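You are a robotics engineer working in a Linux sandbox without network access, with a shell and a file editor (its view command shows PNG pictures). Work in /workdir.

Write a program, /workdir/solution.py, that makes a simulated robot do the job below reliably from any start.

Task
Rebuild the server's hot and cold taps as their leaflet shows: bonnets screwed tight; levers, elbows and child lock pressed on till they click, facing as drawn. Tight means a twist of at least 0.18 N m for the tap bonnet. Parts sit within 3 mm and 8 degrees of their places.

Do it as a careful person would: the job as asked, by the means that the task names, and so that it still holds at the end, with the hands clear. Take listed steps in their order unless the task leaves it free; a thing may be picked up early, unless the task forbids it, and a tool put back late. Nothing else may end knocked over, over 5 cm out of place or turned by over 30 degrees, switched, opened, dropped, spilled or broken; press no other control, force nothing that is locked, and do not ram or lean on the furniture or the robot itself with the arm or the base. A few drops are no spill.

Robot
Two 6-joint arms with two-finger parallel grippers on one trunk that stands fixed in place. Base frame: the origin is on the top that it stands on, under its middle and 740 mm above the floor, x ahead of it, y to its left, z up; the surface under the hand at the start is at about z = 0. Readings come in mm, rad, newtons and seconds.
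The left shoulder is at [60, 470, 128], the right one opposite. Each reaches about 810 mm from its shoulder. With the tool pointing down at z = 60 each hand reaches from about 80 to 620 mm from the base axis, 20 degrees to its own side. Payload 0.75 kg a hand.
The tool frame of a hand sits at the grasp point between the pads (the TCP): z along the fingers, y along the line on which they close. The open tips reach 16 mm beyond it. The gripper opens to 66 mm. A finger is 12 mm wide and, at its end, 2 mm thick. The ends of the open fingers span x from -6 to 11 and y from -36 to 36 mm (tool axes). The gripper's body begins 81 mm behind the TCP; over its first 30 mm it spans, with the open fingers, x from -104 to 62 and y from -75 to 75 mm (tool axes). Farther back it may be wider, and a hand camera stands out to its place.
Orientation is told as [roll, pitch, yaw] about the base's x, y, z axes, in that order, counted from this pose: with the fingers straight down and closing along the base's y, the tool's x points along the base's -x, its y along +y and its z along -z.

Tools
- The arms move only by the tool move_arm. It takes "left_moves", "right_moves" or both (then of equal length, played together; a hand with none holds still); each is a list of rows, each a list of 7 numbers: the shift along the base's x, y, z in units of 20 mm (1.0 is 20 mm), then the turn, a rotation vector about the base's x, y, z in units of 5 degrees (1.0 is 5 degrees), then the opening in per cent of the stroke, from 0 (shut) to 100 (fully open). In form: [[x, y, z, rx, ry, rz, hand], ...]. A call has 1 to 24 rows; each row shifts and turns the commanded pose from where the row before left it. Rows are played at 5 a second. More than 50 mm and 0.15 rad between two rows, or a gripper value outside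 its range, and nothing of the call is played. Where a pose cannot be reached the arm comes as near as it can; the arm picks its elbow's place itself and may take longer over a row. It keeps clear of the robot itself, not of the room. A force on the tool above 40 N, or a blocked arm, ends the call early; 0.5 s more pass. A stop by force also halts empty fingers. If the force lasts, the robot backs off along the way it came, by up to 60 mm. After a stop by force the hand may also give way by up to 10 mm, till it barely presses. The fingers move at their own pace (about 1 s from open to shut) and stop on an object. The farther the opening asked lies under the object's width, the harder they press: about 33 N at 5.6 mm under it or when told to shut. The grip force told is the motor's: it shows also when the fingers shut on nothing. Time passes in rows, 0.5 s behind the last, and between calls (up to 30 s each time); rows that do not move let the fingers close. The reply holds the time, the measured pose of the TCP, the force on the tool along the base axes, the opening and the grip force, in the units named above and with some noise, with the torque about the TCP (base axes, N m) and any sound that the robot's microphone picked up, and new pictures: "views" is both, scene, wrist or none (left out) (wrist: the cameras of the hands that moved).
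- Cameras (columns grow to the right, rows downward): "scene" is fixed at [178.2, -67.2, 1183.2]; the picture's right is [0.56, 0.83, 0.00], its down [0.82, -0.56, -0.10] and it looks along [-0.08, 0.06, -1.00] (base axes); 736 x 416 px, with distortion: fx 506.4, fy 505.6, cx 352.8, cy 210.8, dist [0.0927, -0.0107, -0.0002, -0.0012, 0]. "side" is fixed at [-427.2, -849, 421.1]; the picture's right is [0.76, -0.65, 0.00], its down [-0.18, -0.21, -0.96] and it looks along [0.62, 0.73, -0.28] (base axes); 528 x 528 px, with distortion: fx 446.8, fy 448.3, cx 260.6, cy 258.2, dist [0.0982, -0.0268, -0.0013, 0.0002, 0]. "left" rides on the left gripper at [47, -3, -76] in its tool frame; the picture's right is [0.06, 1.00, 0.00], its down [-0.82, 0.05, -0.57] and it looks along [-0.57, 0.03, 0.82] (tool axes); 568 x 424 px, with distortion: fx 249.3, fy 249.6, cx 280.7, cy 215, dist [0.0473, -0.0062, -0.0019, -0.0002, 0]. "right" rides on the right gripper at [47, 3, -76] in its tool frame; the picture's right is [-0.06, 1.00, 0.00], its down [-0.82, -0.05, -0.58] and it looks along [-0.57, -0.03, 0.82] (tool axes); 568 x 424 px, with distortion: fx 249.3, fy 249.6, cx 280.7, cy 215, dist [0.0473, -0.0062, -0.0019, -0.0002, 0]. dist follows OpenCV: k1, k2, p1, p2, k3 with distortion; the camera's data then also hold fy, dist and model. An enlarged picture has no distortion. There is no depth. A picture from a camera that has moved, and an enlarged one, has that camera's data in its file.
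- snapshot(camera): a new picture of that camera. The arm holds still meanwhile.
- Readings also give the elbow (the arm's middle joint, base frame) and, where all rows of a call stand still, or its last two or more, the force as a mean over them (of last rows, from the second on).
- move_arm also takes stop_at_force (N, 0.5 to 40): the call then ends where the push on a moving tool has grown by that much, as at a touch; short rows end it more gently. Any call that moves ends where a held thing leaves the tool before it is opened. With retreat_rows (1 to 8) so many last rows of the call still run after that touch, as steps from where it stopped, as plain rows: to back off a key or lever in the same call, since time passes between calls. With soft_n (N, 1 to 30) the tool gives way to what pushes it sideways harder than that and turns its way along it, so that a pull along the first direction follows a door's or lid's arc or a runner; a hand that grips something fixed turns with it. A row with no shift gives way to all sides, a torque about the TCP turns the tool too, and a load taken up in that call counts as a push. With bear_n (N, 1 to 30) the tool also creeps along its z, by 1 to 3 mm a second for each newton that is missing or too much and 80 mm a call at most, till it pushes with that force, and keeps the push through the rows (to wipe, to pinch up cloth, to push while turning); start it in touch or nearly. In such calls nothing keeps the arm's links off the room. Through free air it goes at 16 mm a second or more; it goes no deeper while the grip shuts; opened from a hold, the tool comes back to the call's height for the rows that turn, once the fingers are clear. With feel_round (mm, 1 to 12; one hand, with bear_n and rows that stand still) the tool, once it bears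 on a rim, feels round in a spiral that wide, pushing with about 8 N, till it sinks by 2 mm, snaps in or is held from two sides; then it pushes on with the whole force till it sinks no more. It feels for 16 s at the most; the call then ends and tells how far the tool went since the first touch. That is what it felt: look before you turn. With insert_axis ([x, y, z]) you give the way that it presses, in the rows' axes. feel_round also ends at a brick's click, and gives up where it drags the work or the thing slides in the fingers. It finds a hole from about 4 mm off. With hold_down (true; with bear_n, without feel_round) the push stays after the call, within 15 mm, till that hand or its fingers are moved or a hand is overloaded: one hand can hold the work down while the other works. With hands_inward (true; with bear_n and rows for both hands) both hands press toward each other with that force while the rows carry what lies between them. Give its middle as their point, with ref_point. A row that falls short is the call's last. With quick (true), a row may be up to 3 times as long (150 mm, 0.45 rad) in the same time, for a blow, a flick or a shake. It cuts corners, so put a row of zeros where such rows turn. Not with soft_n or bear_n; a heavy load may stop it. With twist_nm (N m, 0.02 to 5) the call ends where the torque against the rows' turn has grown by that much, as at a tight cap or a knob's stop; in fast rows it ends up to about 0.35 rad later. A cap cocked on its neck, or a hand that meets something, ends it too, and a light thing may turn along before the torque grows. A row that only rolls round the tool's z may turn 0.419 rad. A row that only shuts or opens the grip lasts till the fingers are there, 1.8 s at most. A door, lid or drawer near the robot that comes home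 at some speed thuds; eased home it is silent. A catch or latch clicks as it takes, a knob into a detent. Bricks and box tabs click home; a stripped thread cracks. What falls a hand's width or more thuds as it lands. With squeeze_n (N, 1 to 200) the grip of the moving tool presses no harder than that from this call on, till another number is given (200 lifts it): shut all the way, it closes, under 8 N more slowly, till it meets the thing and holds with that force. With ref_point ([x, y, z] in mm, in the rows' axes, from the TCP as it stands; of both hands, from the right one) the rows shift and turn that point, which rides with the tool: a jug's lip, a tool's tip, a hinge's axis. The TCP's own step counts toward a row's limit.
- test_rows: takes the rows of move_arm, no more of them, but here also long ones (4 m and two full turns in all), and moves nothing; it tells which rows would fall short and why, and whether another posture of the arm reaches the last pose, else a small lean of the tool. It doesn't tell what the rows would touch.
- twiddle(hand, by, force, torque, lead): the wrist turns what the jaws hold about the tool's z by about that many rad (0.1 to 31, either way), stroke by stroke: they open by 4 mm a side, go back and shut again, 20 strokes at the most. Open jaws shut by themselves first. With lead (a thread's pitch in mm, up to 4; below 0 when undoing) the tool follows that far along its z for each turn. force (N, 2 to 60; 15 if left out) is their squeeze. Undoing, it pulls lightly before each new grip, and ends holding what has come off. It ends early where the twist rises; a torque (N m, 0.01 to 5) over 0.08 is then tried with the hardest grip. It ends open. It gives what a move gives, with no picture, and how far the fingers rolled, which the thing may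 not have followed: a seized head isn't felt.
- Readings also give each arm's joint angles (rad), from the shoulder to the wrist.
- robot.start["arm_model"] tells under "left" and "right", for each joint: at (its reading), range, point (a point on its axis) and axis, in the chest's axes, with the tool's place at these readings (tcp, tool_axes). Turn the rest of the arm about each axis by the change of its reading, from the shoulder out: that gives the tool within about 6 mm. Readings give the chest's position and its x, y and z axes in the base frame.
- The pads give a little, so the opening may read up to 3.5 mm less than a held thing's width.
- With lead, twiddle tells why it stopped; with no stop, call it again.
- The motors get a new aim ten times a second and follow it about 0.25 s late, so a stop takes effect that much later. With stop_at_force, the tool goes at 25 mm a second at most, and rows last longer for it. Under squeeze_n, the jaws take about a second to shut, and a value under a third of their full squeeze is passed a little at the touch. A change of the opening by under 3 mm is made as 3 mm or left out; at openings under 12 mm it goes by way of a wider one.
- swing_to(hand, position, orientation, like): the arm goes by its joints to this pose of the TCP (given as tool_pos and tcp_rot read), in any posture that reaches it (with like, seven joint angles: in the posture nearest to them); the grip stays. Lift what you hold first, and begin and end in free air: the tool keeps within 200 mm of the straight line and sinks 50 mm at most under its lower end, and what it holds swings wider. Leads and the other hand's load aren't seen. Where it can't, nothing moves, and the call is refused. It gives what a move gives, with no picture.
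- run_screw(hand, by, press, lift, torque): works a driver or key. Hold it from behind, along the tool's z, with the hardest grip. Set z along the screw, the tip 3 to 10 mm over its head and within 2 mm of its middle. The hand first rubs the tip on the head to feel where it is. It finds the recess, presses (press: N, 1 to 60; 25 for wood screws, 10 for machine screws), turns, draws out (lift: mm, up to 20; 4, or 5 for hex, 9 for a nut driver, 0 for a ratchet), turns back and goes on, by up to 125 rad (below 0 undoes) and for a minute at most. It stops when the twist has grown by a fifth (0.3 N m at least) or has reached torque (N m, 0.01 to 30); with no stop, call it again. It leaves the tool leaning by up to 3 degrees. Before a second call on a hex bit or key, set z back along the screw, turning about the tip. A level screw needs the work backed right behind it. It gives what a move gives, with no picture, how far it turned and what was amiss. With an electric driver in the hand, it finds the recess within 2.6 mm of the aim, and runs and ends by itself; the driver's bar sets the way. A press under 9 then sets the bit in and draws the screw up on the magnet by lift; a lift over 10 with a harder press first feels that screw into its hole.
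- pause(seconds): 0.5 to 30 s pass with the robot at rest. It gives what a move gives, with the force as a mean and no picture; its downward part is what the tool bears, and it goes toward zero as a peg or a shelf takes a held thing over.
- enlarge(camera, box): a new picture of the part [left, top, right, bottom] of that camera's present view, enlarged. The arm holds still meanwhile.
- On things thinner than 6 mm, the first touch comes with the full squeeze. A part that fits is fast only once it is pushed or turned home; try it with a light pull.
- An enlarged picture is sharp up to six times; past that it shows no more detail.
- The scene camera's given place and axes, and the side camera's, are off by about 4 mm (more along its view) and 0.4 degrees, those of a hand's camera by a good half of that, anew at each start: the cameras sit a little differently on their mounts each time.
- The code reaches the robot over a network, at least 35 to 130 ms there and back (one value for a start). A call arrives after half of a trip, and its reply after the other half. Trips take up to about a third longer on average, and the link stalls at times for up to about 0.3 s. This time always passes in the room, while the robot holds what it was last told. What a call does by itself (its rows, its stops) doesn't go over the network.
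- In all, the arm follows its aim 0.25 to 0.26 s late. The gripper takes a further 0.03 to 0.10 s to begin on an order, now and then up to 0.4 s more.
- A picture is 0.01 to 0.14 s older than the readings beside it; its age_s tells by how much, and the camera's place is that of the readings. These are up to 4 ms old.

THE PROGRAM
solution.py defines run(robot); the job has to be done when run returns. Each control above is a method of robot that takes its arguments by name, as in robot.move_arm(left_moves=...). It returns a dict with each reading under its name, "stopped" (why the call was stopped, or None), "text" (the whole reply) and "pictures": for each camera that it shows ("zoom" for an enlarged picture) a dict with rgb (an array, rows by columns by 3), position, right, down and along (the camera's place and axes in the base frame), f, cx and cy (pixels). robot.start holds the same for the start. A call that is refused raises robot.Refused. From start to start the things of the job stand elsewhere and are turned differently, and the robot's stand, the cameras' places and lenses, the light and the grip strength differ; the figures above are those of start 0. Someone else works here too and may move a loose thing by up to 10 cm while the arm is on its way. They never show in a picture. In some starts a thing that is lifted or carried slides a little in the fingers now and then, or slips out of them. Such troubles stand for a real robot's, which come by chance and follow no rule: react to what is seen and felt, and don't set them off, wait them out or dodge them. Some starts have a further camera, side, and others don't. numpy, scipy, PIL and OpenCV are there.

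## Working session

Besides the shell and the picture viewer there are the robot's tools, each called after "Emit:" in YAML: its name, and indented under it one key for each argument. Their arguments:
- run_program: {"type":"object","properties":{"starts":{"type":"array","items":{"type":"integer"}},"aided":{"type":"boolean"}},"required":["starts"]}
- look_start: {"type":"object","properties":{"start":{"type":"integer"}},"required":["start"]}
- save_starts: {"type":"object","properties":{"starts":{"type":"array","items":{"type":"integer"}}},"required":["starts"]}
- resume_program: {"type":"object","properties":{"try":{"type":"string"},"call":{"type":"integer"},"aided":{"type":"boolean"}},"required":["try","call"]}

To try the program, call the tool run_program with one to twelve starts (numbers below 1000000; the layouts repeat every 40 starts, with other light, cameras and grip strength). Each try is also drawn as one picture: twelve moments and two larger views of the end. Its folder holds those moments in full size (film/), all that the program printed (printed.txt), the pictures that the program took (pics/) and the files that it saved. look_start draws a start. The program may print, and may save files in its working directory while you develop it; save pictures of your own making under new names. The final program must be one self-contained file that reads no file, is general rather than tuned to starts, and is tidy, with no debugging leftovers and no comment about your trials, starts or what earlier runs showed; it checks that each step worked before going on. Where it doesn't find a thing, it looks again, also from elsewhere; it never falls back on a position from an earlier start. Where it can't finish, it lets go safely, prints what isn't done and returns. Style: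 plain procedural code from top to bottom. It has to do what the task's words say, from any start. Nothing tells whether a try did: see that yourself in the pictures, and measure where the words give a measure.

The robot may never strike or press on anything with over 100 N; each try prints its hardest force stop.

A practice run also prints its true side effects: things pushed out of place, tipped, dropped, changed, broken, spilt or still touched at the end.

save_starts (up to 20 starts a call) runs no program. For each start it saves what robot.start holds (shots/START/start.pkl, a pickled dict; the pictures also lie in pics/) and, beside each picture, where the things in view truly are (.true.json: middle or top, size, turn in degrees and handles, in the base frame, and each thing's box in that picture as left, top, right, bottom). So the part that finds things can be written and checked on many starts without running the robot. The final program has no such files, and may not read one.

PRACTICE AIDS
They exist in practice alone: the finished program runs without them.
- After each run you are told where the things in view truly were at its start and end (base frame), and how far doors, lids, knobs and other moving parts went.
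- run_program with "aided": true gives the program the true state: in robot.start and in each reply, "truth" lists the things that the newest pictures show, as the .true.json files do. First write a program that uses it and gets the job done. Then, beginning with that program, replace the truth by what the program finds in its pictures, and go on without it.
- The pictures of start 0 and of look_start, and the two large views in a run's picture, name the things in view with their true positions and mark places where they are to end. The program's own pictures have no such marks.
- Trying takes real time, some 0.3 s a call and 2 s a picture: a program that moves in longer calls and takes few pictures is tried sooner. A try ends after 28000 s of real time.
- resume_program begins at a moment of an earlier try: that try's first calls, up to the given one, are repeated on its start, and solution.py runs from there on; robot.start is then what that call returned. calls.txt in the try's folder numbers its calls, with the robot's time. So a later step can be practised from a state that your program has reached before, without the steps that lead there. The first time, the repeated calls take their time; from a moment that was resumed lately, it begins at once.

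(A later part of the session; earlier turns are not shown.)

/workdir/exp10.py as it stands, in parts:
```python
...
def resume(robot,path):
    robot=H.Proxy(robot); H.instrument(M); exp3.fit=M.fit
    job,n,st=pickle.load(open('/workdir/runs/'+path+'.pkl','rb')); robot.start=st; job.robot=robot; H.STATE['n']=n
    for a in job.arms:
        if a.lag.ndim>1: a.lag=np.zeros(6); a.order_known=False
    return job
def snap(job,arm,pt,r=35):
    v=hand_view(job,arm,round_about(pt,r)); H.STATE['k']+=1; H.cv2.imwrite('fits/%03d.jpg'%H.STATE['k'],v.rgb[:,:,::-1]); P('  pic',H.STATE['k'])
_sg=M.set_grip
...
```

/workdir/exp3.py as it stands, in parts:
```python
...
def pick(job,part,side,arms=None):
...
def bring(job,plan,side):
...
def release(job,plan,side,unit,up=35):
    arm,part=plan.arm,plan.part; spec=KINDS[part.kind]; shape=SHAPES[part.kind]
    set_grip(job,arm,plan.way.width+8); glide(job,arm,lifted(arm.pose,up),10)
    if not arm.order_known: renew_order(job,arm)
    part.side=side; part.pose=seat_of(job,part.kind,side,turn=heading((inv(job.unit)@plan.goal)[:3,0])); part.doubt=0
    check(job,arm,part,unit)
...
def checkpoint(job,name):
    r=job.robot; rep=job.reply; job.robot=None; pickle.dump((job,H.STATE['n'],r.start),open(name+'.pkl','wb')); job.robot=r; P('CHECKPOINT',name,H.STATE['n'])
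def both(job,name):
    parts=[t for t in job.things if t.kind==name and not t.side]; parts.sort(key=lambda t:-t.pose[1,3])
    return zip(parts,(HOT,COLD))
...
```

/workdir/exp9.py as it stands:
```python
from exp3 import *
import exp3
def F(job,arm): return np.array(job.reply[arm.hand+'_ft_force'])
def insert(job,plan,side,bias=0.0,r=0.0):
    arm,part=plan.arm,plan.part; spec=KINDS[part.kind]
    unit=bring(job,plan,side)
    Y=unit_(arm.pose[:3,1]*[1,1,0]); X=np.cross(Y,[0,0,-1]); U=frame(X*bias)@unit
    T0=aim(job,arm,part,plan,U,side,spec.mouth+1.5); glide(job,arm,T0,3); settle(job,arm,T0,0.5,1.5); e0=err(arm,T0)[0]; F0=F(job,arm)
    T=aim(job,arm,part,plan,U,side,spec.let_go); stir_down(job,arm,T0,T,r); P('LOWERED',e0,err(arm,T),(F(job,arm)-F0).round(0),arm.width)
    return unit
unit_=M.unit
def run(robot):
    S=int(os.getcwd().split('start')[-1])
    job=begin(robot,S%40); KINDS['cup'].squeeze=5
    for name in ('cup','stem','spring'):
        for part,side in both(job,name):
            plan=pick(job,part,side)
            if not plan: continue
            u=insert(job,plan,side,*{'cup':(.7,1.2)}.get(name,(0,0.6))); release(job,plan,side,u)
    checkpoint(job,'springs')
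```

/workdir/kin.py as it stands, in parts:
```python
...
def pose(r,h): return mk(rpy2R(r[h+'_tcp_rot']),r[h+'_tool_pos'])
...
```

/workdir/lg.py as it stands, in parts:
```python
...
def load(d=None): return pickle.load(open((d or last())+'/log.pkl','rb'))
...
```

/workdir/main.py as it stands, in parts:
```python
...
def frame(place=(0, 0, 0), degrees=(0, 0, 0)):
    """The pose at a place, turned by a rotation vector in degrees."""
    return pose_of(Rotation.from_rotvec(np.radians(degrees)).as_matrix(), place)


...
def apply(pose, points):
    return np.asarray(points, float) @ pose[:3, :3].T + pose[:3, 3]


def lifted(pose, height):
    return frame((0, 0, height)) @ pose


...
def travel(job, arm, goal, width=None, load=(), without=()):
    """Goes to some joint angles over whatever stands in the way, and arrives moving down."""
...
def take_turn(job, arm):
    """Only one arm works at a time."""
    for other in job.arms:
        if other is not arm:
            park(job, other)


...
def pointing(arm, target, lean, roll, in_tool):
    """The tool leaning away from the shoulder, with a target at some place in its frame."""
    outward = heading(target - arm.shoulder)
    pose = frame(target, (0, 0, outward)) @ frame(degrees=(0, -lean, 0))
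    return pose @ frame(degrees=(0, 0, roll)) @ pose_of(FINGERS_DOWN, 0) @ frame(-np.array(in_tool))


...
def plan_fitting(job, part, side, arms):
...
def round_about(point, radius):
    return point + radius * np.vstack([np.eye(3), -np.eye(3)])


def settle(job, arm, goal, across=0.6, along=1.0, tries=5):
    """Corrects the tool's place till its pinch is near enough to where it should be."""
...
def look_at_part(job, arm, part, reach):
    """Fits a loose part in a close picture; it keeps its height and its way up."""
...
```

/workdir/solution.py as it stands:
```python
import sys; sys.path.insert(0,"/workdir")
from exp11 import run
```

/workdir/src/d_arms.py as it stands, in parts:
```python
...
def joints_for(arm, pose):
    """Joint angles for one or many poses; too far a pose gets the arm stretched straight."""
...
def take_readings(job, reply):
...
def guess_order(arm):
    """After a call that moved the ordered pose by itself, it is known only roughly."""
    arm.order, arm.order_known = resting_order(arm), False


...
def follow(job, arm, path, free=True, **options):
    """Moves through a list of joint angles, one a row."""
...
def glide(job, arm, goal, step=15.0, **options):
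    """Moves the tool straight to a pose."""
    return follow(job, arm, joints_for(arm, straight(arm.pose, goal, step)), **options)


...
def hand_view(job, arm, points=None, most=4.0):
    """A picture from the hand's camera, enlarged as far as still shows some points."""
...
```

```bash
cd /workdir && cat > exp13.py <<'E'
from exp10 import *
from exp10 import _sg
exp3.set_grip=_sg
KINDS['ring'].soft=False; KINDS['ring'].holds=[((0,0,-4.5),36.8,ALL_ROUND)]
def pick_ring(job,part,side):
    plan=plan_fitting(job,part,side,job.arms); arm=plan.arm; take_turn(job,arm); shape=SHAPES['ring']; w=35.35
    travel(job,arm,joints_for(arm,lifted(part.pose@plan.way.grip,28)),STROKE)
    for k in range(6):
        part.pose=look_at_part(job,arm,part,12).pose; goal=part.pose@plan.way.grip
        arm.opening=43; glide(job,arm,lifted(goal,12),8); glide(job,arm,lifted(goal,.5),4); settle(job,arm,goal,.7,1.2)
        _sg(job,arm,w,squeeze_n=200); a=(arm.width,job.reply[arm.hand+'_gripper_force'])
        part.held=inv(arm.pose)@part.pose; part.held[1,3]=0
        if not glide(job,arm,lifted(goal,20),3): glide(job,arm,lifted(goal,20),3)
        view=hand_view(job,arm,round_about(apply(arm.pose,PINCH),30)); part.quality=.75
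        f=M.fit(view,shape,arm.pose@part.held,arm.pose@frame(PINCH),(1,.5,3,2,3,1),None,(12,9,6,4,2.5,1.5,1,1),.6)
        P('RING',w,a,arm.width,TT('sealing ring',arm.pose[:3,3]),'held z',(inv(arm.pose)@f.pose)[2,3])
        if f.quality>.5: part.held=inv(arm.pose)@f.pose; return plan
        w+=-.15 if a[0]>35.8 else .1 if a[0]<35.6 else 0
        _sg(job,arm,50)
def ring(job,part,side,r):
    plan=pick_ring(job,part,side); arm=plan.arm; spec=KINDS['ring']; spec.let_go=76
    u=insert(job,plan,side,0,r); tap=apply(u,(0,side*48,78)); snap(job,arm,tap,30); P(TT('sealing ring',tap))
    release(job,plan,side,u)
def run(robot):
    job=resume(robot,'018_start0/springs')
    for (part,side),r in zip(both(job,'ring'),(0,1)): ring(job,part,side,r)
    checkpoint(job,'rings')
E
sed -i 's/exp11/exp13/' solution.py
```

```text
(no output)
```

Emit:
resume_program:
  try: "018_start0"
  call: 169
  aided: true

```text
start 0: the program crashed; ended at 238 s after 0 calls; force stops 0; side effects: none; picture: runs/025_start0/film.png
truly, at the start (base frame, mm): valve cup middle [96.0, 118.0, 10.0], turned -171.0 degrees; valve stem middle [361.0, 198.0, 26.0], turned 149.0 degrees; valve spring middle [339.0, 261.0, 8.0], turned 134.0 degrees; sealing ring middle [232.0, 350.0, 21.0], turned -78.0 degrees; valve cup middle [100.0, -5.0, 10.0], turned 144.0 degrees; valve stem middle [191.0, -127.0, 26.0], turned -122.0 degrees; valve spring middle [279.0, 195.0, 8.0], turned -139.0 degrees; sealing ring middle [286.0, -285.0, 21.0], turned -69.0 degrees; tap bonnet middle [28.0, 94.0, 12.0], turned 93.0 degrees; red tap lever middle [6.0, -300.0, 13.0], turned -27.0 degrees; inlet elbow middle [350.0, 362.0, 8.0], turned -113.0 degrees; tap bonnet middle [121.0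, -113.0, 12.0], turned -75.0 degrees; blue tap lever middle [45.0, 306.0, 10.0], turned -4.0 degrees; inlet elbow middle [22.0, -90.0, 8.0], turned 131.0 degrees; child lock button middle [121.0, 62.0, 7.0], turned 55.0 degrees; tap parts block middle [242.0, 303.0, 10.0], turned -78.0 degrees
truly, at the end (base frame, mm): valve stem middle [192.0, 89.0, 82.0], turned 120.0 degrees; valve spring middle [192.0, 88.0, 81.0], turned 82.0 degrees; sealing ring middle [232.0, 350.0, 21.0], turned -78.0 degrees; valve cup middle [192.0, -8.0, 60.0], turned 113.0 degrees; valve stem middle [192.0, -8.0, 82.0], turned -120.0 degrees; valve spring middle [193.0, -7.0, 81.0], turned -165.0 degrees; sealing ring middle [286.0, -285.0, 21.0], turned -69.0 degrees; tap bonnet middle [28.0, 94.0, 12.0], turned 93.0 degrees; red tap lever middle [6.0, -300.0, 13.0], turned -27.0 degrees; inlet elbow middle [350.0, 362.0, 8.0], turned -113.0 degrees; tap bonnet middle [121.0, -113.0, 12.0], turned -75.0 degrees; blue tap lever middle [45.0, 306.0, 10.0], turned -4.0 degrees; inlet elbow middle [22.0, -90.0, 8.0], turned 131.0 degrees; child lock button middle [121.0, 62.0, 7.0], turned 55.0 degrees; tap parts block middle [269.0, -240.0, 10.0], turned -69.0 degrees; tap leaflet middle [506.0, 142.0, 133.0], turned -92.0 degrees
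Traceback (most recent call last):
  File "/workdir/exp13.py", line 26, in run
    for (part,side),r in zip(both(job,'ring'),(0,1)): ring(job,part,side,r)
                                                      ~~~~^^^^^^^^^^^^^^^^^
  File "/workdir/exp13.py", line 21, in ring
    plan=pick_ring(job,part,side); arm=plan.arm; spec=KINDS['ring']; spec.let_go=76
  File "/workdir/exp13.py", line 6, in pick_ring
    plan=plan_fitting(job,part,side,job.arms); arm=plan.arm; take_turn(job,arm); shape=SHAPES['ring']; w=35.35
                                                   ^^^^^^^^
AttributeError: 'types.SimpleNamespace' object has no attribute 'arm'
```

```bash
cd /workdir && cut -c1-200 runs/025_start0/out.txt
```

```text
(no output)
```

```bash
cd /workdir && sed -i "s/^M.SHAPES\['block'\]=.*/M.SHAPES['block']=[box((75,28,3),frame((0,0,3))),turned([(8,14),(19,14)],at=frame((48,0,0))),turned([(8,14),(19,14)],at=frame((-48,0,0)))]/" exp3.py && sed -i "s/arm=plan.arm; spec=KINDS\['ring'\]; spec.let_go=76/arm=plan.arm/; s/^KINDS\['ring'\].soft=False;/KINDS['ring'].let_go=76; KINDS['ring'].soft=False;/" exp13.py && python - <<'E'
from exp13 import *
job,n,st=pickle.load(open('runs/018_start0/springs.pkl','rb'))
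for part,side in both(job,'ring'): print(plan_fitting(job,part,side,job.arms).cost)
E
```

```text
0.7494570485321463
0.3446722257482826
```

Emit:
resume_program:
  try: "018_start0"
  call: 169
  aided: true

```text
start 0: the program ran to its end; ended at 300 s after 42 calls; force stops 0; side effects: none; picture: runs/026_start0/film.png
truly, at the start (base frame, mm): valve cup middle [96.0, 118.0, 10.0], turned -171.0 degrees; valve stem middle [361.0, 198.0, 26.0], turned 149.0 degrees; valve spring middle [339.0, 261.0, 8.0], turned 134.0 degrees; sealing ring middle [232.0, 350.0, 21.0], turned -78.0 degrees; valve cup middle [100.0, -5.0, 10.0], turned 144.0 degrees; valve stem middle [191.0, -127.0, 26.0], turned -122.0 degrees; valve spring middle [279.0, 195.0, 8.0], turned -139.0 degrees; sealing ring middle [286.0, -285.0, 21.0], turned -69.0 degrees; tap bonnet middle [28.0, 94.0, 12.0], turned 93.0 degrees; red tap lever middle [6.0, -300.0, 13.0], turned -27.0 degrees; inlet elbow middle [350.0, 362.0, 8.0], turned -113.0 degrees; tap bonnet middle [121.0, -113.0, 12.0], turned -75.0 degrees; blue tap lever middle [45.0, 306.0, 10.0], turned -4.0 degrees; inlet elbow middle [22.0, -90.0, 8.0], turned 131.0 degrees; child lock button middle [121.0, 62.0, 7.0], turned 55.0 degrees; tap parts block middle [242.0, 303.0, 10.0], turned -78.0 degrees
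truly, at the end (base frame, mm): valve cup middle [192.0, 88.0, 60.0], turned -170.0 degrees; valve stem middle [192.0, 89.0, 82.0], turned 120.0 degrees; valve spring middle [192.0, 88.0, 81.0], turned 82.0 degrees; sealing ring middle [192.0, 88.0, 69.0], turned -120.0 degrees; valve cup middle [192.0, -8.0, 60.0], turned 113.0 degrees; valve stem middle [192.0, -8.0, 82.0], turned -120.0 degrees; valve spring middle [193.0, -7.0, 81.0], turned -165.0 degrees; sealing ring middle [191.0, -8.0, 69.0], turned -30.0 degrees; tap bonnet middle [28.0, 94.0, 12.0], turned 93.0 degrees; red tap lever middle [6.0, -300.0, 13.0], turned -27.0 degrees; inlet elbow middle [350.0, 362.0, 8.0], turned -113.0 degrees; tap bonnet middle [121.0, -113.0, 12.0], turned -75.0 degrees; blue tap lever middle [45.0, 306.0, 10.0], turned -4.0 degrees; inlet elbow middle [22.0, -90.0, 8.0], turned 131.0 degrees; child lock button middle [121.0, 62.0, 7.0], turned 55.0 degrees; tap parts block middle [269.0, -240.0, 10.0], turned -69.0 degrees
```

```bash
cd /workdir && cut -c1-200 runs/026_start0/out.txt
```

```text
 243.6 #172   fit1 ring q0.73 n 522 d [ 0.2 -0.3 -0.1] [-0.2 -0.2  0. ] at [233.9 352.7  17.9]
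 250.8 #178   fit2 ring q0.60 n 451 d [-0.   0.2  2.8] [ 0.3 -0.1  0. ] at [233.1 353.4  34.8]
 250.8 #178 RING 35.35 (35.5, 2.3) 35.5 [([231.0, 350.0, 38.0], -78.0, 0, [35.0, 40.0])] held z 11.84437667767515
 254.8 #179 at 122 [-0.  -0.1 -2.4] 0.2 35.7
 254.8 #180   fit3 ring q0.67 n 436 d [-0.2 -0.   0.4] [-0.2 -1.7 -0. ] at [197.3  90.  119.2]
 254.8 #180   fit4 unit q0.78 n 1307 d [-0.3 -0.2  0.3] [0.1 0.1 0.1] at [197.2  42.1   0.2]
 257.2 #181 at 86.0 [-1.   0.7 -0.6] 0.1 35.7
 257.2 #182   fit5 ring q0.63 n 450 d [ 0.1  0.1 -0. ] [-0.3  1.4  0. ] at [196.1  90.7  85.7]
 257.2 #182   fit6 unit q0.69 n 347 d [-0.3 -0.2  0.4] [0.1 0.1 0. ] at [197.2  42.2   0.3]
 263.8 #185 LOWERED [0.1 0.2 0.6] (array([-0.2, -0.3, -1.4]), 0.3) [-2. 10.  4.] 35.7
 263.8 #186   pic 7
 263.8 #186 [([192.0, 88.0, 79.0], -120.0, 1, [76.0, 81.0])]
 266.3 #189   fit8 ring q0.70 n 330 d [-0.3 -0.1 -0.1] [-0.3 -0.1  0. ] at [196.7  89.9  65.3]
 266.3 #189 RESULT ring [([192.0, 88.0, 69.0], -120.0, 0, [66.0, 71.0])] tap [197.3  90.2]
 266.3 #190   side pic 9
 278.2 #194   fit10 ring q0.73 n 521 d [-2.  -1.2  1.1] [ 0.  -0.3  0. ] at [ 295.2 -282.6   19.1]
 283.7 #199   fit11 ring q0.60 n 429 d [-0.2 -0.1  0. ] [ 1.  -0.9 -0. ] at [ 295.2 -283.    36.6]
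 283.7 #199 RING 35.35 (35.5, 0.3) 35.7 [([287.0, -285.0, 38.0], -69.0, 0, [36.0, 41.0])] held z 9.958064272609164
 287.9 #200 at 122 [-0.2 -0.4 -0.1] 0.4 35.7
 287.9 #201   fit12 ring q0.66 n 421 d [ 0.   0.1 -0.2] [-0.2 -0.1 -0. ] at [197.5  -6.2 122.1]
 287.9 #201   fit13 unit q0.73 n 1278 d [ 0.1 -0.1  0. ] [-0.1  0.  -0.2] at [197.8  42.   -0.1]
 290.4 #202 at 86.0 [-0.7 -0.7  0.1] 0.4 35.7
 290.4 #203   fit14 ring q0.66 n 440 d [-0.1 -0.1  0.6] [-0.2  0.3 -0. ] at [197.3  -6.4  85.6]
 290.4 #203   fit15 unit q0.78 n 334 d [-0.  -0.4  0.4] [-0.2 -0.  -0. ] at [197.6  41.6   0.3]
 297.0 #206 LOWERED [-0.3  0.1 -0.9] (array([-0.6,  0.1, -1.3]), 0.1) [-2. -8.  4.] 35.7
 297.0 #207   pic 16
 297.0 #207 [([191.0, -8.0, 78.0], -30.0, 1, [76.0, 81.0])]
 299.9 #210   fit17 ring q0.72 n 314 d [-0.8  0.3 -0.3] [ 0.6 -1.   0. ] at [197.1  -5.9  65.2]
 299.9 #210 RESULT ring [([191.0, -8.0, 69.0], -30.0, 0, [66.0, 71.0])] tap [197.8  -5.8]
 299.9 #211   side pic 18
 299.9 #211 CHECKPOINT rings 211
```

```bash
cd /workdir && cat > exp14.py <<'E'
from exp10 import *
from exp10 import _sg
exp3.set_grip=_sg
KINDS['ring'].seat=66
def TQ(job,arm): return job.reply[arm.hand+'_torque']
def run(robot):
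    job=resume(robot,'026_start0/rings'); spec=KINDS['bonnet']
    for (part,side),r in zip(both(job,'bonnet'),(0,1)):
        plan=pick(job,part,side,[job.arms[side<0]]); arm=plan.arm
        u=bring(job,plan,side); F0=F(job,arm); tap=apply(u,(0,side*48,88))
        for h in (90,86,82,78,75):
            T=aim(job,arm,part,plan,u,side,h); glide(job,arm,T,2,free=h>89)
            if h==90: settle(job,arm,T,.7,1.5)
            snap(job,arm,tap,30); P('bonnet at',h,err(arm,T),(F(job,arm)-F0).round(0),arm.width,TT('tap bonnet',tap))
        release(job,plan,side,u)
        checkpoint(job,'bonnet%d'%side)
        z=TT('tap bonnet',tap)[0][3][0]
        G=pointing(arm,apply(u,(0,side*48,z+9)),0,0,(1,0,14)); glide(job,arm,lifted(G,20),8); glide(job,arm,G,4); settle(job,arm,G,.7,1.5)
        for k in range(4):
            r=take_readings(job,job.robot.twiddle(hand=arm.hand,by=6.3,force=15,torque=.3,lead=2)); guess_order(arm)
            snap(job,arm,tap,30); P('twiddled',err(arm,G),arm.q.round(2),arm.width,TQ(job,arm),TT('tap bonnet',tap))
        glide(job,arm,lifted(arm.pose,40),8)
    checkpoint(job,'bonnets')
E
sed -i 's/exp13/exp14/' solution.py
```

```text
(no output)
```

Emit:
resume_program:
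  try: "026_start0"
  call: 211
  aided: true

```text
start 0: the program ran to its end; ended at 734 s after 85 calls; force stops 0; side effects: none; picture: runs/027_start0/film.png
truly, at the start (base frame, mm): valve cup middle [96.0, 118.0, 10.0], turned -171.0 degrees; valve stem middle [361.0, 198.0, 26.0], turned 149.0 degrees; valve spring middle [339.0, 261.0, 8.0], turned 134.0 degrees; sealing ring middle [232.0, 350.0, 21.0], turned -78.0 degrees; valve cup middle [100.0, -5.0, 10.0], turned 144.0 degrees; valve stem middle [191.0, -127.0, 26.0], turned -122.0 degrees; valve spring middle [279.0, 195.0, 8.0], turned -139.0 degrees; sealing ring middle [286.0, -285.0, 21.0], turned -69.0 degrees; tap bonnet middle [28.0, 94.0, 12.0], turned 93.0 degrees; red tap lever middle [6.0, -300.0, 13.0], turned -27.0 degrees; inlet elbow middle [350.0, 362.0, 8.0], turned -113.0 degrees; tap bonnet middle [121.0, -113.0, 12.0], turned -75.0 degrees; blue tap lever middle [45.0, 306.0, 10.0], turned -4.0 degrees; inlet elbow middle [22.0, -90.0, 8.0], turned 131.0 degrees; child lock button middle [121.0, 62.0, 7.0], turned 55.0 degrees; tap parts block middle [242.0, 303.0, 10.0], turned -78.0 degrees
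truly, at the end (base frame, mm): valve cup middle [192.0, 88.0, 60.0], turned -170.0 degrees; valve stem middle [192.0, 88.0, 82.0], turned 120.0 degrees; valve spring middle [192.0, 88.0, 81.0], turned 82.0 degrees; sealing ring middle [192.0, 89.0, 69.0], turned 108.0 degrees; valve stem middle [192.0, -8.0, 82.0], turned -120.0 degrees; valve spring middle [193.0, -7.0, 81.0], turned -165.0 degrees; sealing ring middle [192.0, -8.0, 69.0], turned -30.0 degrees; tap bonnet middle [192.0, 88.0, 88.0], turned -103.0 degrees; red tap lever middle [6.0, -300.0, 13.0], turned -27.0 degrees; inlet elbow middle [350.0, 362.0, 8.0], turned -113.0 degrees; tap bonnet middle [192.0, -8.0, 87.0], turned -67.0 degrees; blue tap lever middle [45.0, 306.0, 10.0], turned -4.0 degrees; inlet elbow middle [22.0, -90.0, 8.0], turned 131.0 degrees; child lock button middle [121.0, 62.0, 7.0], turned 55.0 degrees; tap parts block middle [269.0, -240.0, 10.0], turned -69.0 degrees; tap leaflet middle [506.0, 142.0, 133.0], turned -92.0 degrees
```

```bash
cd /workdir && grep -v " pic " runs/027_start0/out.txt | cut -c1-420
```

```text
 307.4 #213 == bonnet 1 left cost 0.7 0.4 lean -15.0 [-1.72  0.15  2.14  0.2   0.63 -0.61] [-1.21  0.07  1.94 -0.03  0.88  0.11]
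 315.3 #216   fit1 bonnet q0.74 n 410 d [-0.3  0.1  0.4] [-0.1  0.1  0. ] at [31.7 94.4  0.4]
 316.7 #217 over [ 0. -0.  0.] 0.3
 316.7 #218   fit2 bonnet q0.73 n 409 d [-0.2  0.2 -0. ] [ 0. -0.  0.] at [32.  94.9  0.3]
 318.1 #219 down [-0.7 -0.9  2. ] 0.2
 318.9 #220 settled [-0.4 -0.4 -0.5] 0.2
 320.4 #221 grip 35.5 9.6 [-0.6 -0.5 -0.6] 0.2
 321.9 #222 lifted 35.5 9.7
 321.9 #223   fit3 bonnet q0.70 n 283 d [-0.1  0.1 -0.3] [ 0.3  0.  -0.1] at [31.5 94.5 29.3]
 321.9 #223 truth [([27.0, 94.0, 40.0], 93.0, 0, [29.0, 52.0])] est [31.6 94.5 40.7]
 325.1 #224 at 122 [ 0.6 -0.2  0.3] 0.2 35.5
 325.1 #225   fit4 bonnet q0.86 n 266 d [ 0.1  0.  -0.1] [-0.2  0.2  0.1] at [198.   90.2 122.3]
 325.1 #225   fit5 unit q0.76 n 860 d [-0.3  0.1  0.6] [0.1 0.1 0. ] at [197.2  42.5   0.5]
 327.2 #226 at 92 [-0.3  0.1  0.2] 0.2 35.5
 327.2 #227   fit6 bonnet q0.75 n 228 d [ 0.1  0.1 -0.6] [-0.2 -0.4  0.1] at [196.8  90.7  93.4]
 327.2 #227   fit7 unit q0.74 n 446 d [-0.  -0.2 -0.1] [0.2 0.3 0.1] at [197.2  42.2  -0.2]
 329.4 #230 bonnet at 90 (array([-0.1, -0.1, -0.7]), 0.3) [ 0. -1. -5.] 35.5 [([192.0, 87.0, 100.0], 90.0, 1, [88.0, 112.0])]
 330.6 #232 bonnet at 86 (array([-0.4,  0.1,  0.2]), 0.2) [-1.  1. -0.] 35.5 [([192.0, 87.0, 97.0], 90.0, 1, [85.0, 109.0])]
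 332.1 #234 bonnet at 82 (array([0.1, 0.8, 0.5]), 0.2) [-1.  1.  0.] 35.5 [([193.0, 88.0, 93.0], 90.0, 1, [81.0, 105.0])]
 333.4 #236 bonnet at 78 (array([-0.3,  1. , -0.2]), 0.2) [-1.  2.  4.] 35.5 [([192.0, 88.0, 89.0], 90.0, 0, [77.0, 100.0])]
 334.6 #238 bonnet at 75 (array([-0.3,  1. ,  2.8]), 0.2) [-4. 11.  0.] 35.5 [([192.0, 88.0, 89.0], 90.0, 0, [77.0, 100.0])]
 337.1 #241   fit13 bonnet q0.36 n 382 d [-0.   0.   0.1] [ 0.4 -0.3 -0. ] at [197.3  90.1  70.1]
 337.1 #241 RESULT bonnet [([192.0, 88.0, 89.0], 90.0, 0, [77.0, 100.0])] tap [197.3  90.2]
 337.1 #242 CHECKPOINT bonnet1 242
 403.0 #246   <twiddle> {'hand': 'left', 'by': 6.3, 'force': 15, 'torque': 0.3, 'lead': 2} fingers rolled: 5.044 | strokes: 5
 403.0 #247 twiddled (array([ -2.2,  -0.7, -18.8]), 154.9) [-1.23  0.21  1.8  -0.01  1.11  2.7 ] 65.9 [-0.06, -0.09, -0.02] [([192.0, 88.0, 88.0], -103.0, 0, [76.0, 100.0])]
 433.8 #248   <twiddle> {'hand': 'left', 'by': 6.3, 'force': 15, 'torque': 0.3, 'lead': 2} fingers rolled: 0.087 | strokes: 2 | stopped: the twist at the wrist rose to the torque asked for
 433.8 #249 twiddled (array([  2.6,  -2.2, -27.3]), 92.3) [-1.23  0.22  1.82 -0.01  1.04  1.61] 65.8 [-0.02, -0.01, 0.05] [([192.0, 88.0, 88.0], -103.0, 0, [76.0, 100.0])]
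 453.3 #250   <twiddle> {'hand': 'left', 'by': 6.3, 'force': 15, 'torque': 0.3, 'lead': 2} fingers rolled: 0.0 | strokes: 2 | stopped: the twist at the wrist rose to the torque asked for
 453.3 #251 twiddled (array([  1.5,  -2.4, -27.8]), 97.8) [-1.23  0.22  1.82 -0.    1.04  1.7 ] 65.9 [-0.05, -0.08, -0.01] [([192.0, 88.0, 88.0], -103.0, 0, [76.0, 100.0])]
 501.5 #252   <twiddle> {'hand': 'left', 'by': 6.3, 'force': 15, 'torque': 0.3, 'lead': 2} fingers rolled: 0.0 | strokes: 2 | stopped: the twist at the wrist rose to the torque asked for
 501.5 #253 twiddled (array([  1.3,  -3.3, -43.5]), 128.7) [-1.24  0.26  1.83  0.02  1.03  2.22] 65.6 [0.22, 0.05, -0.07] [([192.0, 88.0, 88.0], -103.0, 0, [76.0, 100.0])]
 513.6 #257 == bonnet -1 right cost 0.2 0.1 lean 0.0 [ 1.4   0.23  1.99 -0.    0.92  0.09] [ 1.28  0.49  1.28 -0.    1.37 -0.03]
 520.9 #260   fit19 bonnet q0.78 n 384 d [-0.2 -0.2  0.4] [-0.2 -0.  -0. ] at [ 128.  -111.9    0.4]
 522.1 #261 over [-0.   0.5  0.6] 0.1
 522.1 #262   fit20 bonnet q0.74 n 382 d [-0.   0.1 -0.4] [ 0.2 -0.6  0.2] at [ 128.1 -111.7    0. ]
 523.6 #263 down [0.9 0.4 1.9] 0.2
 524.4 #264 settled [ 0.2  0.  -0. ] 0.2
 525.7 #265 grip 36.6 9.4 [ 0.4  0.6 -0.2] 0.2
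 527.2 #266 lifted 36.6 9.9
 527.2 #267   fit21 bonnet q0.63 n 315 d [0.2 0.  0.1] [-0.3 -0.3  0. ] at [ 127.8 -113.    27.4]
 527.2 #267 truth [([121.0, -115.0, 39.0], -75.0, 0, [28.0, 51.0])] est [ 127.8 -113.    38.8]
 530.3 #268 at 122 [0.4 1.  0.6] 0.2 36.6
 530.3 #269   fit22 bonnet q0.68 n 305 d [ 0.2 -0.1 -0.2] [-0.2  0.7 -0. ] at [198.2  -5.2 122.9]
 530.3 #269   fit23 unit q0.71 n 1051 d [0.5 0.3 0.5] [-0.4  0.4 -0.1] at [197.7  42.    0.2]
 532.6 #270 at 92 [0.7 0.6 0.2] 0.2 36.6
 532.6 #271   fit24 bonnet q0.69 n 262 d [-0.1 -0.  -0.5] [ 0.9 -0.8 -0. ] at [199.5  -4.5  93.2]
 532.6 #271   fit25 unit q0.74 n 297 d [ 0.4  0.2 -0.5] [-0.3  0.4 -0. ] at [197.5  42.   -0.8]
 534.0 #273 bonnet at 90 (array([ 0.6, -0.3, -0.5]), 0.1) [ -6. -18.  -9.] 36.6 [([193.0, -8.0, 100.0], -75.0, 2, [88.0, 112.0])]
 535.1 #275 bonnet at 86 (array([-0.9,  0.2,  0.9]), 0.1) [ 1. -0. -0.] 36.6 [([192.0, -7.0, 97.0], -75.0, 1, [85.0, 110.0])]
 536.6 #277 bonnet at 82 (array([-1. , -0.4,  0.2]), 0.1) [ 1. -0.  0.] 36.6 [([191.0, -8.0, 93.0], -75.0, 1, [80.0, 105.0])]
 538.0 #279 bonnet at 78 (array([-0.6, -0.5,  0.1]), 0.2) [ 0. -0.  4.] 36.6 [([192.0, -8.0, 89.0], -75.0, 0, [77.0, 100.0])]
 539.1 #281 bonnet at 75 (array([-0.6, -0.5,  3.1]), 0.2) [-1. -3.  4.] 36.6 [([192.0, -8.0, 89.0], -75.0, 0, [77.0, 100.0])]
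 542.1 #284   fit31 bonnet q0.73 n 370 d [-0.8 -0.3  7.6] [-0.2 -1.   0. ] at [197.6  -5.9  77.1]
 542.1 #284 RESULT bonnet [([192.0, -8.0, 89.0], -75.0, 0, [77.0, 100.0])] tap [197.8  -5.8]
 542.1 #285 CHECKPOINT bonnet-1 285
 613.4 #288   <twiddle> {'hand': 'right', 'by': 6.3, 'force': 15, 'torque': 0.3, 'lead': 2} fingers rolled: 2.88 | strokes: 5
 613.4 #289 twiddled (array([-1.1,  3.1, -4.2]), 150.5) [1.28 0.49 1.32 0.01 1.35 2.62] 65.9 [0.11, -0.07, 0.03] [([192.0, -8.0, 88.0], 117.0, 0, [76.0, 99.0])]
 657.0 #290   <twiddle> {'hand': 'right', 'by': 6.3, 'force': 15, 'torque': 0.3, 'lead': 2} fingers rolled: 0.96 | strokes: 4 | stopped: the arm has no room for the strokes
 657.0 #291 twiddled (array([ 0.3,  3.4, -2.7]), 162.5) [1.28 0.49 1.32 0.01 1.35 2.83] 36.3 [0.23, -0.21, 0.06] [([192.0, -8.0, 87.0], 59.0, 0, [76.0, 99.0])]
 690.4 #292   <twiddle> {'hand': 'right', 'by': 6.3, 'force': 15, 'torque': 0.3, 'lead': 2} fingers rolled: 1.1 | strokes: 3 | stopped: the arm has no room for the strokes
 690.4 #293 twiddled (array([ 0.1,  3. , -3.5]), 152.7) [1.28 0.49 1.32 0.01 1.35 2.66] 35.4 [0.29, -0.32, 0.09] [([192.0, -8.0, 87.0], -5.0, 0, [75.0, 99.0])]
 731.9 #294   <twiddle> {'hand': 'right', 'by': 6.3, 'force': 15, 'torque': 0.3, 'lead': 2} fingers rolled: 0.96 | strokes: 4 | stopped: the arm has no room for the strokes
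 731.9 #295 twiddled (array([0.3, 4.5, 2. ]), 166.2) [1.27 0.48 1.31 0.02 1.36 2.89] 36.5 [0.33, 0.01, 0.02] [([192.0, -8.0, 87.0], -67.0, 0, [75.0, 98.0])]
 733.9 #296 CHECKPOINT bonnets 296
```

```bash
cd /workdir && cat > exp15.py <<'E'
from exp14 import *
from exp10 import _sg
def screw(job,arm,part,u,side,z,force=12,twist=.3,n=6):
    tap=apply(u,(0,side*48,0))
    at=lambda roll,h:pointing(arm,tap+[0,0,h],0,-np.degrees(roll),(2,0,14))
    def turn(a,b,h0,h1,step,**k):
        n=int(abs(a-b)/step)+1
        return follow(job,arm,joints_for(arm,np.array([at(r,h) for r,h in zip(np.linspace(a,b,n+1)[1:],np.linspace(h0,h1,n+1)[1:])])),**k)
    P(joints_for(arm,at(1,100)))
    travel(job,arm,joints_for(arm,at(-2.4,z+40)),46); glide(job,arm,at(-2.4,z+11),5)
    for k in range(n):
        settle(job,arm,at(-2.4,z+11),1,1.5); _sg(job,arm,0,squeeze_n=force); P('grip',arm.width,job.reply[arm.hand+'_gripper_force'],TQ(job,arm))
        for a,b in((-2.4,-.8),(-.8,.8),(.8,2.4)):
            ok=turn(a,b,z+10.5,z+10,.135,free=False,twist_nm=twist); z-=.5; snap(job,arm,tap+[0,0,90],30)
            P('  turned',ok,arm.q[5].round(2),(joints_for(arm,arm.order)[5]-arm.q[5]+arm.offsets[5]).round(3),(apply(arm.pose,(2,0,14))-tap).round(1),F(job,arm),TQ(job,arm),TT('tap bonnet',tap))
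            if not ok: break
        r=arm.q[5]; _sg(job,arm,46)
        if not ok: break
        turn(r,-2.4,z+11,z+11,.135)
    return at,turn,z
def run(robot):
    job=resume(robot,'027_start0/bonnet1'); arm=job.arms[0]; part=[t for t in job.things if t.kind=='bonnet' and t.side][0]
    at,turn,z=screw(job,arm,part,job.unit,1,77)
    checkpoint(job,'tight')
    r=arm.q[5]; turn(r,-2,z+11,z+11,.135); settle(job,arm,at(-2,z+11),1,1.5); _sg(job,arm,0,squeeze_n=200); tap=apply(job.unit,(0,48,88))
    for k in range(22):
        turn(-2+.02*k,-2+.02*k+.02,z+11,z+11,.1,free=False); snap(job,arm,tap,30)
        P('  creep',arm.q[5].round(3),(joints_for(arm,arm.order)[5]-arm.q[5]+arm.offsets[5]).round(3),TQ(job,arm),TT('tap bonnet',tap))
    _sg(job,arm,46)
E
sed -i 's/exp14/exp15/' solution.py
```

```text
(no output)
```

Emit:
resume_program:
  try: "027_start0"
  call: 242
  aided: true

```text
start 0: the program ran to its end; ended at 479 s after 102 calls; force stops 0; side effects: none; picture: runs/028_start0/film.png
truly, at the start (base frame, mm): valve cup middle [96.0, 118.0, 10.0], turned -171.0 degrees; valve stem middle [361.0, 198.0, 26.0], turned 149.0 degrees; valve spring middle [339.0, 261.0, 8.0], turned 134.0 degrees; sealing ring middle [232.0, 350.0, 21.0], turned -78.0 degrees; valve cup middle [100.0, -5.0, 10.0], turned 144.0 degrees; valve stem middle [191.0, -127.0, 26.0], turned -122.0 degrees; valve spring middle [279.0, 195.0, 8.0], turned -139.0 degrees; sealing ring middle [286.0, -285.0, 21.0], turned -69.0 degrees; tap bonnet middle [28.0, 94.0, 12.0], turned 93.0 degrees; red tap lever middle [6.0, -300.0, 13.0], turned -27.0 degrees; inlet elbow middle [350.0, 362.0, 8.0], turned -113.0 degrees; tap bonnet middle [121.0, -113.0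, 12.0], turned -75.0 degrees; blue tap lever middle [45.0, 306.0, 10.0], turned -4.0 degrees; inlet elbow middle [22.0, -90.0, 8.0], turned 131.0 degrees; child lock button middle [121.0, 62.0, 7.0], turned 55.0 degrees; tap parts block middle [242.0, 303.0, 10.0], turned -78.0 degrees
truly, at the end (base frame, mm): valve stem middle [192.0, 88.0, 82.0], turned 120.0 degrees; valve spring middle [192.0, 88.0, 81.0], turned 82.0 degrees; sealing ring middle [192.0, 88.0, 69.0], turned -122.0 degrees; valve cup middle [192.0, -8.0, 60.0], turned 113.0 degrees; valve stem middle [192.0, -8.0, 82.0], turned -120.0 degrees; sealing ring middle [192.0, -8.0, 69.0], turned -30.0 degrees; tap bonnet middle [192.0, 88.0, 83.0], turned 71.0 degrees; red tap lever middle [6.0, -300.0, 13.0], turned -27.0 degrees; inlet elbow middle [350.0, 362.0, 8.0], turned -113.0 degrees; tap bonnet middle [121.0, -113.0, 12.0], turned -75.0 degrees; blue tap lever middle [45.0, 306.0, 10.0], turned -4.0 degrees; inlet elbow middle [22.0, -90.0, 8.0], turned 131.0 degrees; child lock button middle [121.0, 62.0, 7.0], turned 55.0 degrees; tap parts block middle [242.0, 303.0, 10.0], turned -78.0 degrees; tap leaflet middle [506.0, 142.0, 133.0], turned -92.0 degrees; tap parts block middle [269.0, -240.0, 10.0], turned -69.0 degrees
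```

```bash
cd /workdir && grep -v " pic " runs/028_start0/out.txt | cut -c1-220
```

```text
   0.0 #242 [-1.23  0.21  1.69 -0.    1.25  1.  ]
 346.5 #246 grip 36.3 10.1 [-0.23, -0.01, 0.06]
 349.5 #248   turned True -0.8 0.003 [-0.  -0.5 87.7] [-3.   8.3  1.6] [-0.07, -0.18, 0.03] [([192.0, 88.0, 88.0], -2.0, 0, [77.0, 100.0])]
 352.9 #250   turned True 0.79 0.007 [-0.6 -0.6 86.9] [  4.3 -14.    0.1] [0.23, 0.21, 0.06] [([192.0, 88.0, 88.0], -93.0, 0, [76.0, 99.0])]
 356.1 #252   turned True 2.4 0.002 [-0.6 -0.2 86.3] [  1.  -10.    0.7] [0.27, 0.08, 0.08] [([192.0, 88.0, 87.0], 175.0, 0, [76.0, 99.0])]
 366.6 #256 grip 37.3 0.0 [-0.14, -0.11, -0.02]
 369.6 #258   turned True -0.81 0.011 [ 0.1 -0.5 86.1] [-1.2  4.6  1.4] [0.22, 0.12, 0.05] [([192.0, 88.0, 87.0], 83.0, 0, [75.0, 98.0])]
 372.8 #260   turned True 0.79 0.01 [-0.6 -0.9 85.6] [  4.4 -13.   -0.8] [0.24, 0.18, 0.09] [([192.0, 88.0, 86.0], -9.0, 0, [75.0, 98.0])]
 376.1 #262   turned True 2.39 0.009 [-0.9  0.  85.1] [ 1.7 -8.1 -4.1] [-0.29, -0.03, 0.05] [([192.0, 88.0, 86.0], -101.0, 0, [74.0, 97.0])]
 386.9 #266 grip 37.0 0.0 [0.0, -0.06, -0.01]
 389.9 #268   turned True -0.8 0.006 [ 0.9 -1.  84.2] [-1.2  5.7  0.7] [0.16, 0.11, 0.07] [([192.0, 88.0, 85.0], 169.0, 0, [73.0, 97.0])]
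 393.1 #270   turned True 0.79 0.01 [-0.9 -1.4 83.5] [  4.7 -14.   -1.1] [0.19, 0.27, 0.02] [([192.0, 88.0, 85.0], 78.0, 0, [73.0, 96.0])]
 396.3 #272   turned True 2.39 0.005 [-1.4  0.1 83. ] [ 1.7 -6.5 -1.7] [-0.27, 0.11, 0.09] [([192.0, 88.0, 84.0], -13.0, 0, [72.0, 96.0])]
 407.6 #276 grip 36.2 9.7 [-0.19, -0.25, 0.04]
 410.8 #278   turned True -0.8 0.001 [ 0.3 -0.5 83.2] [-2.6  8.4  0.4] [-0.35, -0.14, 0.02] [([192.0, 88.0, 84.0], -104.0, 0, [72.0, 95.0])]
 414.5 #280   turned True 0.79 0.003 [-0.9 -1.2 82.7] [  4.  -12.   -0.1] [0.19, 0.25, 0.07] [([192.0, 88.0, 83.0], 165.0, 0, [71.0, 95.0])]
 418.3 #282   turned True 2.38 0.016 [-0.8 -0.3 82.2] [ 1.2 -7.5 -6. ] [0.14, -0.05, 0.25] [([192.0, 88.0, 83.0], 79.0, 0, [71.0, 94.0])]
 429.2 #286 grip 36.6 0.0 [-0.16, -0.13, -0.01]
 433.4 #288   turned True -0.81 0.006 [-0.5 -0.5 82.4] [-1.5  7.   0.1] [-0.27, -0.06, 0.18] [([192.0, 88.0, 83.0], 78.0, 0, [71.0, 94.0])]
 437.8 #290   turned True 0.78 0.011 [-0.4 -0.1 80.6] [  6.4 -10.7  -0.8] [0.2, 0.15, 0.14] [([192.0, 88.0, 83.0], 77.0, 0, [71.0, 94.0])]
 442.1 #291   <move_arm> {'twist_nm': 0.3} stopped in row 9 (left hand): the torque grew by the amount asked [cmd=meas]
 442.1 #292   turned False 1.84 -0.0 [11.   0.5 81. ] [-0.5  1.5 -0.5] [-0.31, -0.1, -0.22] [([192.0, 88.0, 83.0], 76.0, 0, [71.0, 94.0])]
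 443.7 #293 CHECKPOINT tight 293
 456.0 #301   creep -1.996 0.031 [0.37, 0.14, 0.29] [([192.0, 88.0, 83.0], 76.0, 0, [71.0, 94.0])]
 457.0 #303   creep -1.99 0.044 [0.16, 0.12, 0.5] [([192.0, 88.0, 83.0], 76.0, 0, [71.0, 94.0])]
 458.1 #305   creep -1.975 0.049 [0.01, -0.02, 0.49] [([192.0, 88.0, 83.0], 76.0, 0, [71.0, 94.0])]
 459.1 #307   creep -1.951 0.045 [-0.14, 0.02, 0.46] [([192.0, 88.0, 83.0], 76.0, 0, [71.0, 94.0])]
 460.1 #309   creep -1.929 0.044 [-0.13, -0.06, 0.44] [([192.0, 88.0, 83.0], 76.0, 0, [71.0, 94.0])]
 461.1 #311   creep -1.911 0.045 [-0.21, -0.06, 0.43] [([192.0, 88.0, 83.0], 76.0, 0, [71.0, 94.0])]
 462.1 #313   creep -1.886 0.041 [0.2, -0.07, 0.37] [([192.0, 88.0, 83.0], 76.0, 0, [71.0, 94.0])]
 463.1 #315   creep -1.863 0.038 [-0.18, -0.01, 0.37] [([192.0, 88.0, 83.0], 76.0, 0, [71.0, 94.0])]
 464.1 #317   creep -1.843 0.038 [-0.31, -0.26, 0.24] [([192.0, 88.0, 83.0], 76.0, 0, [71.0, 94.0])]
 465.1 #319   creep -1.828 0.042 [0.3, 0.09, 0.28] [([192.0, 88.0, 83.0], 76.0, 0, [71.0, 94.0])]
 466.2 #321   creep -1.807 0.042 [0.15, -0.09, 0.46] [([192.0, 88.0, 83.0], 76.0, 0, [71.0, 94.0])]
 467.2 #323   creep -1.796 0.05 [-0.06, 0.04, 0.41] [([192.0, 88.0, 83.0], 76.0, 0, [71.0, 94.0])]
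 468.2 #325   creep -1.78 0.054 [0.12, -0.15, 0.6] [([192.0, 88.0, 83.0], 75.0, 0, [71.0, 94.0])]
 469.2 #327   creep -1.762 0.057 [-0.29, -0.31, 0.59] [([192.0, 88.0, 83.0], 75.0, 0, [71.0, 94.0])]
 470.2 #329   creep -1.741 0.056 [-0.28, -0.3, 0.67] [([192.0, 88.0, 83.0], 74.0, 0, [71.0, 94.0])]
 471.2 #331   creep -1.736 0.071 [-0.36, -0.12, 0.71] [([192.0, 88.0, 83.0], 74.0, 0, [71.0, 94.0])]
 472.2 #333   creep -1.715 0.07 [0.1, 0.07, 0.76] [([192.0, 88.0, 83.0], 73.0, 0, [71.0, 94.0])]
 473.2 #335   creep -1.696 0.071 [-0.11, -0.05, 0.85] [([192.0, 88.0, 83.0], 73.0, 0, [71.0, 94.0])]
 474.1 #337   creep -1.682 0.077 [-0.16, -0.07, 0.87] [([192.0, 88.0, 83.0], 72.0, 0, [71.0, 94.0])]
 475.1 #339   creep -1.657 0.072 [-0.12, -0.21, 0.92] [([192.0, 88.0, 83.0], 72.0, 0, [71.0, 94.0])]
 476.1 #341   creep -1.648 0.082 [-0.33, -0.15, 0.96] [([192.0, 88.0, 83.0], 72.0, 0, [71.0, 94.0])]
 477.1 #343   creep -1.626 0.081 [0.01, 0.0, 0.97] [([192.0, 88.0, 83.0], 71.0, 0, [71.0, 94.0])]
```

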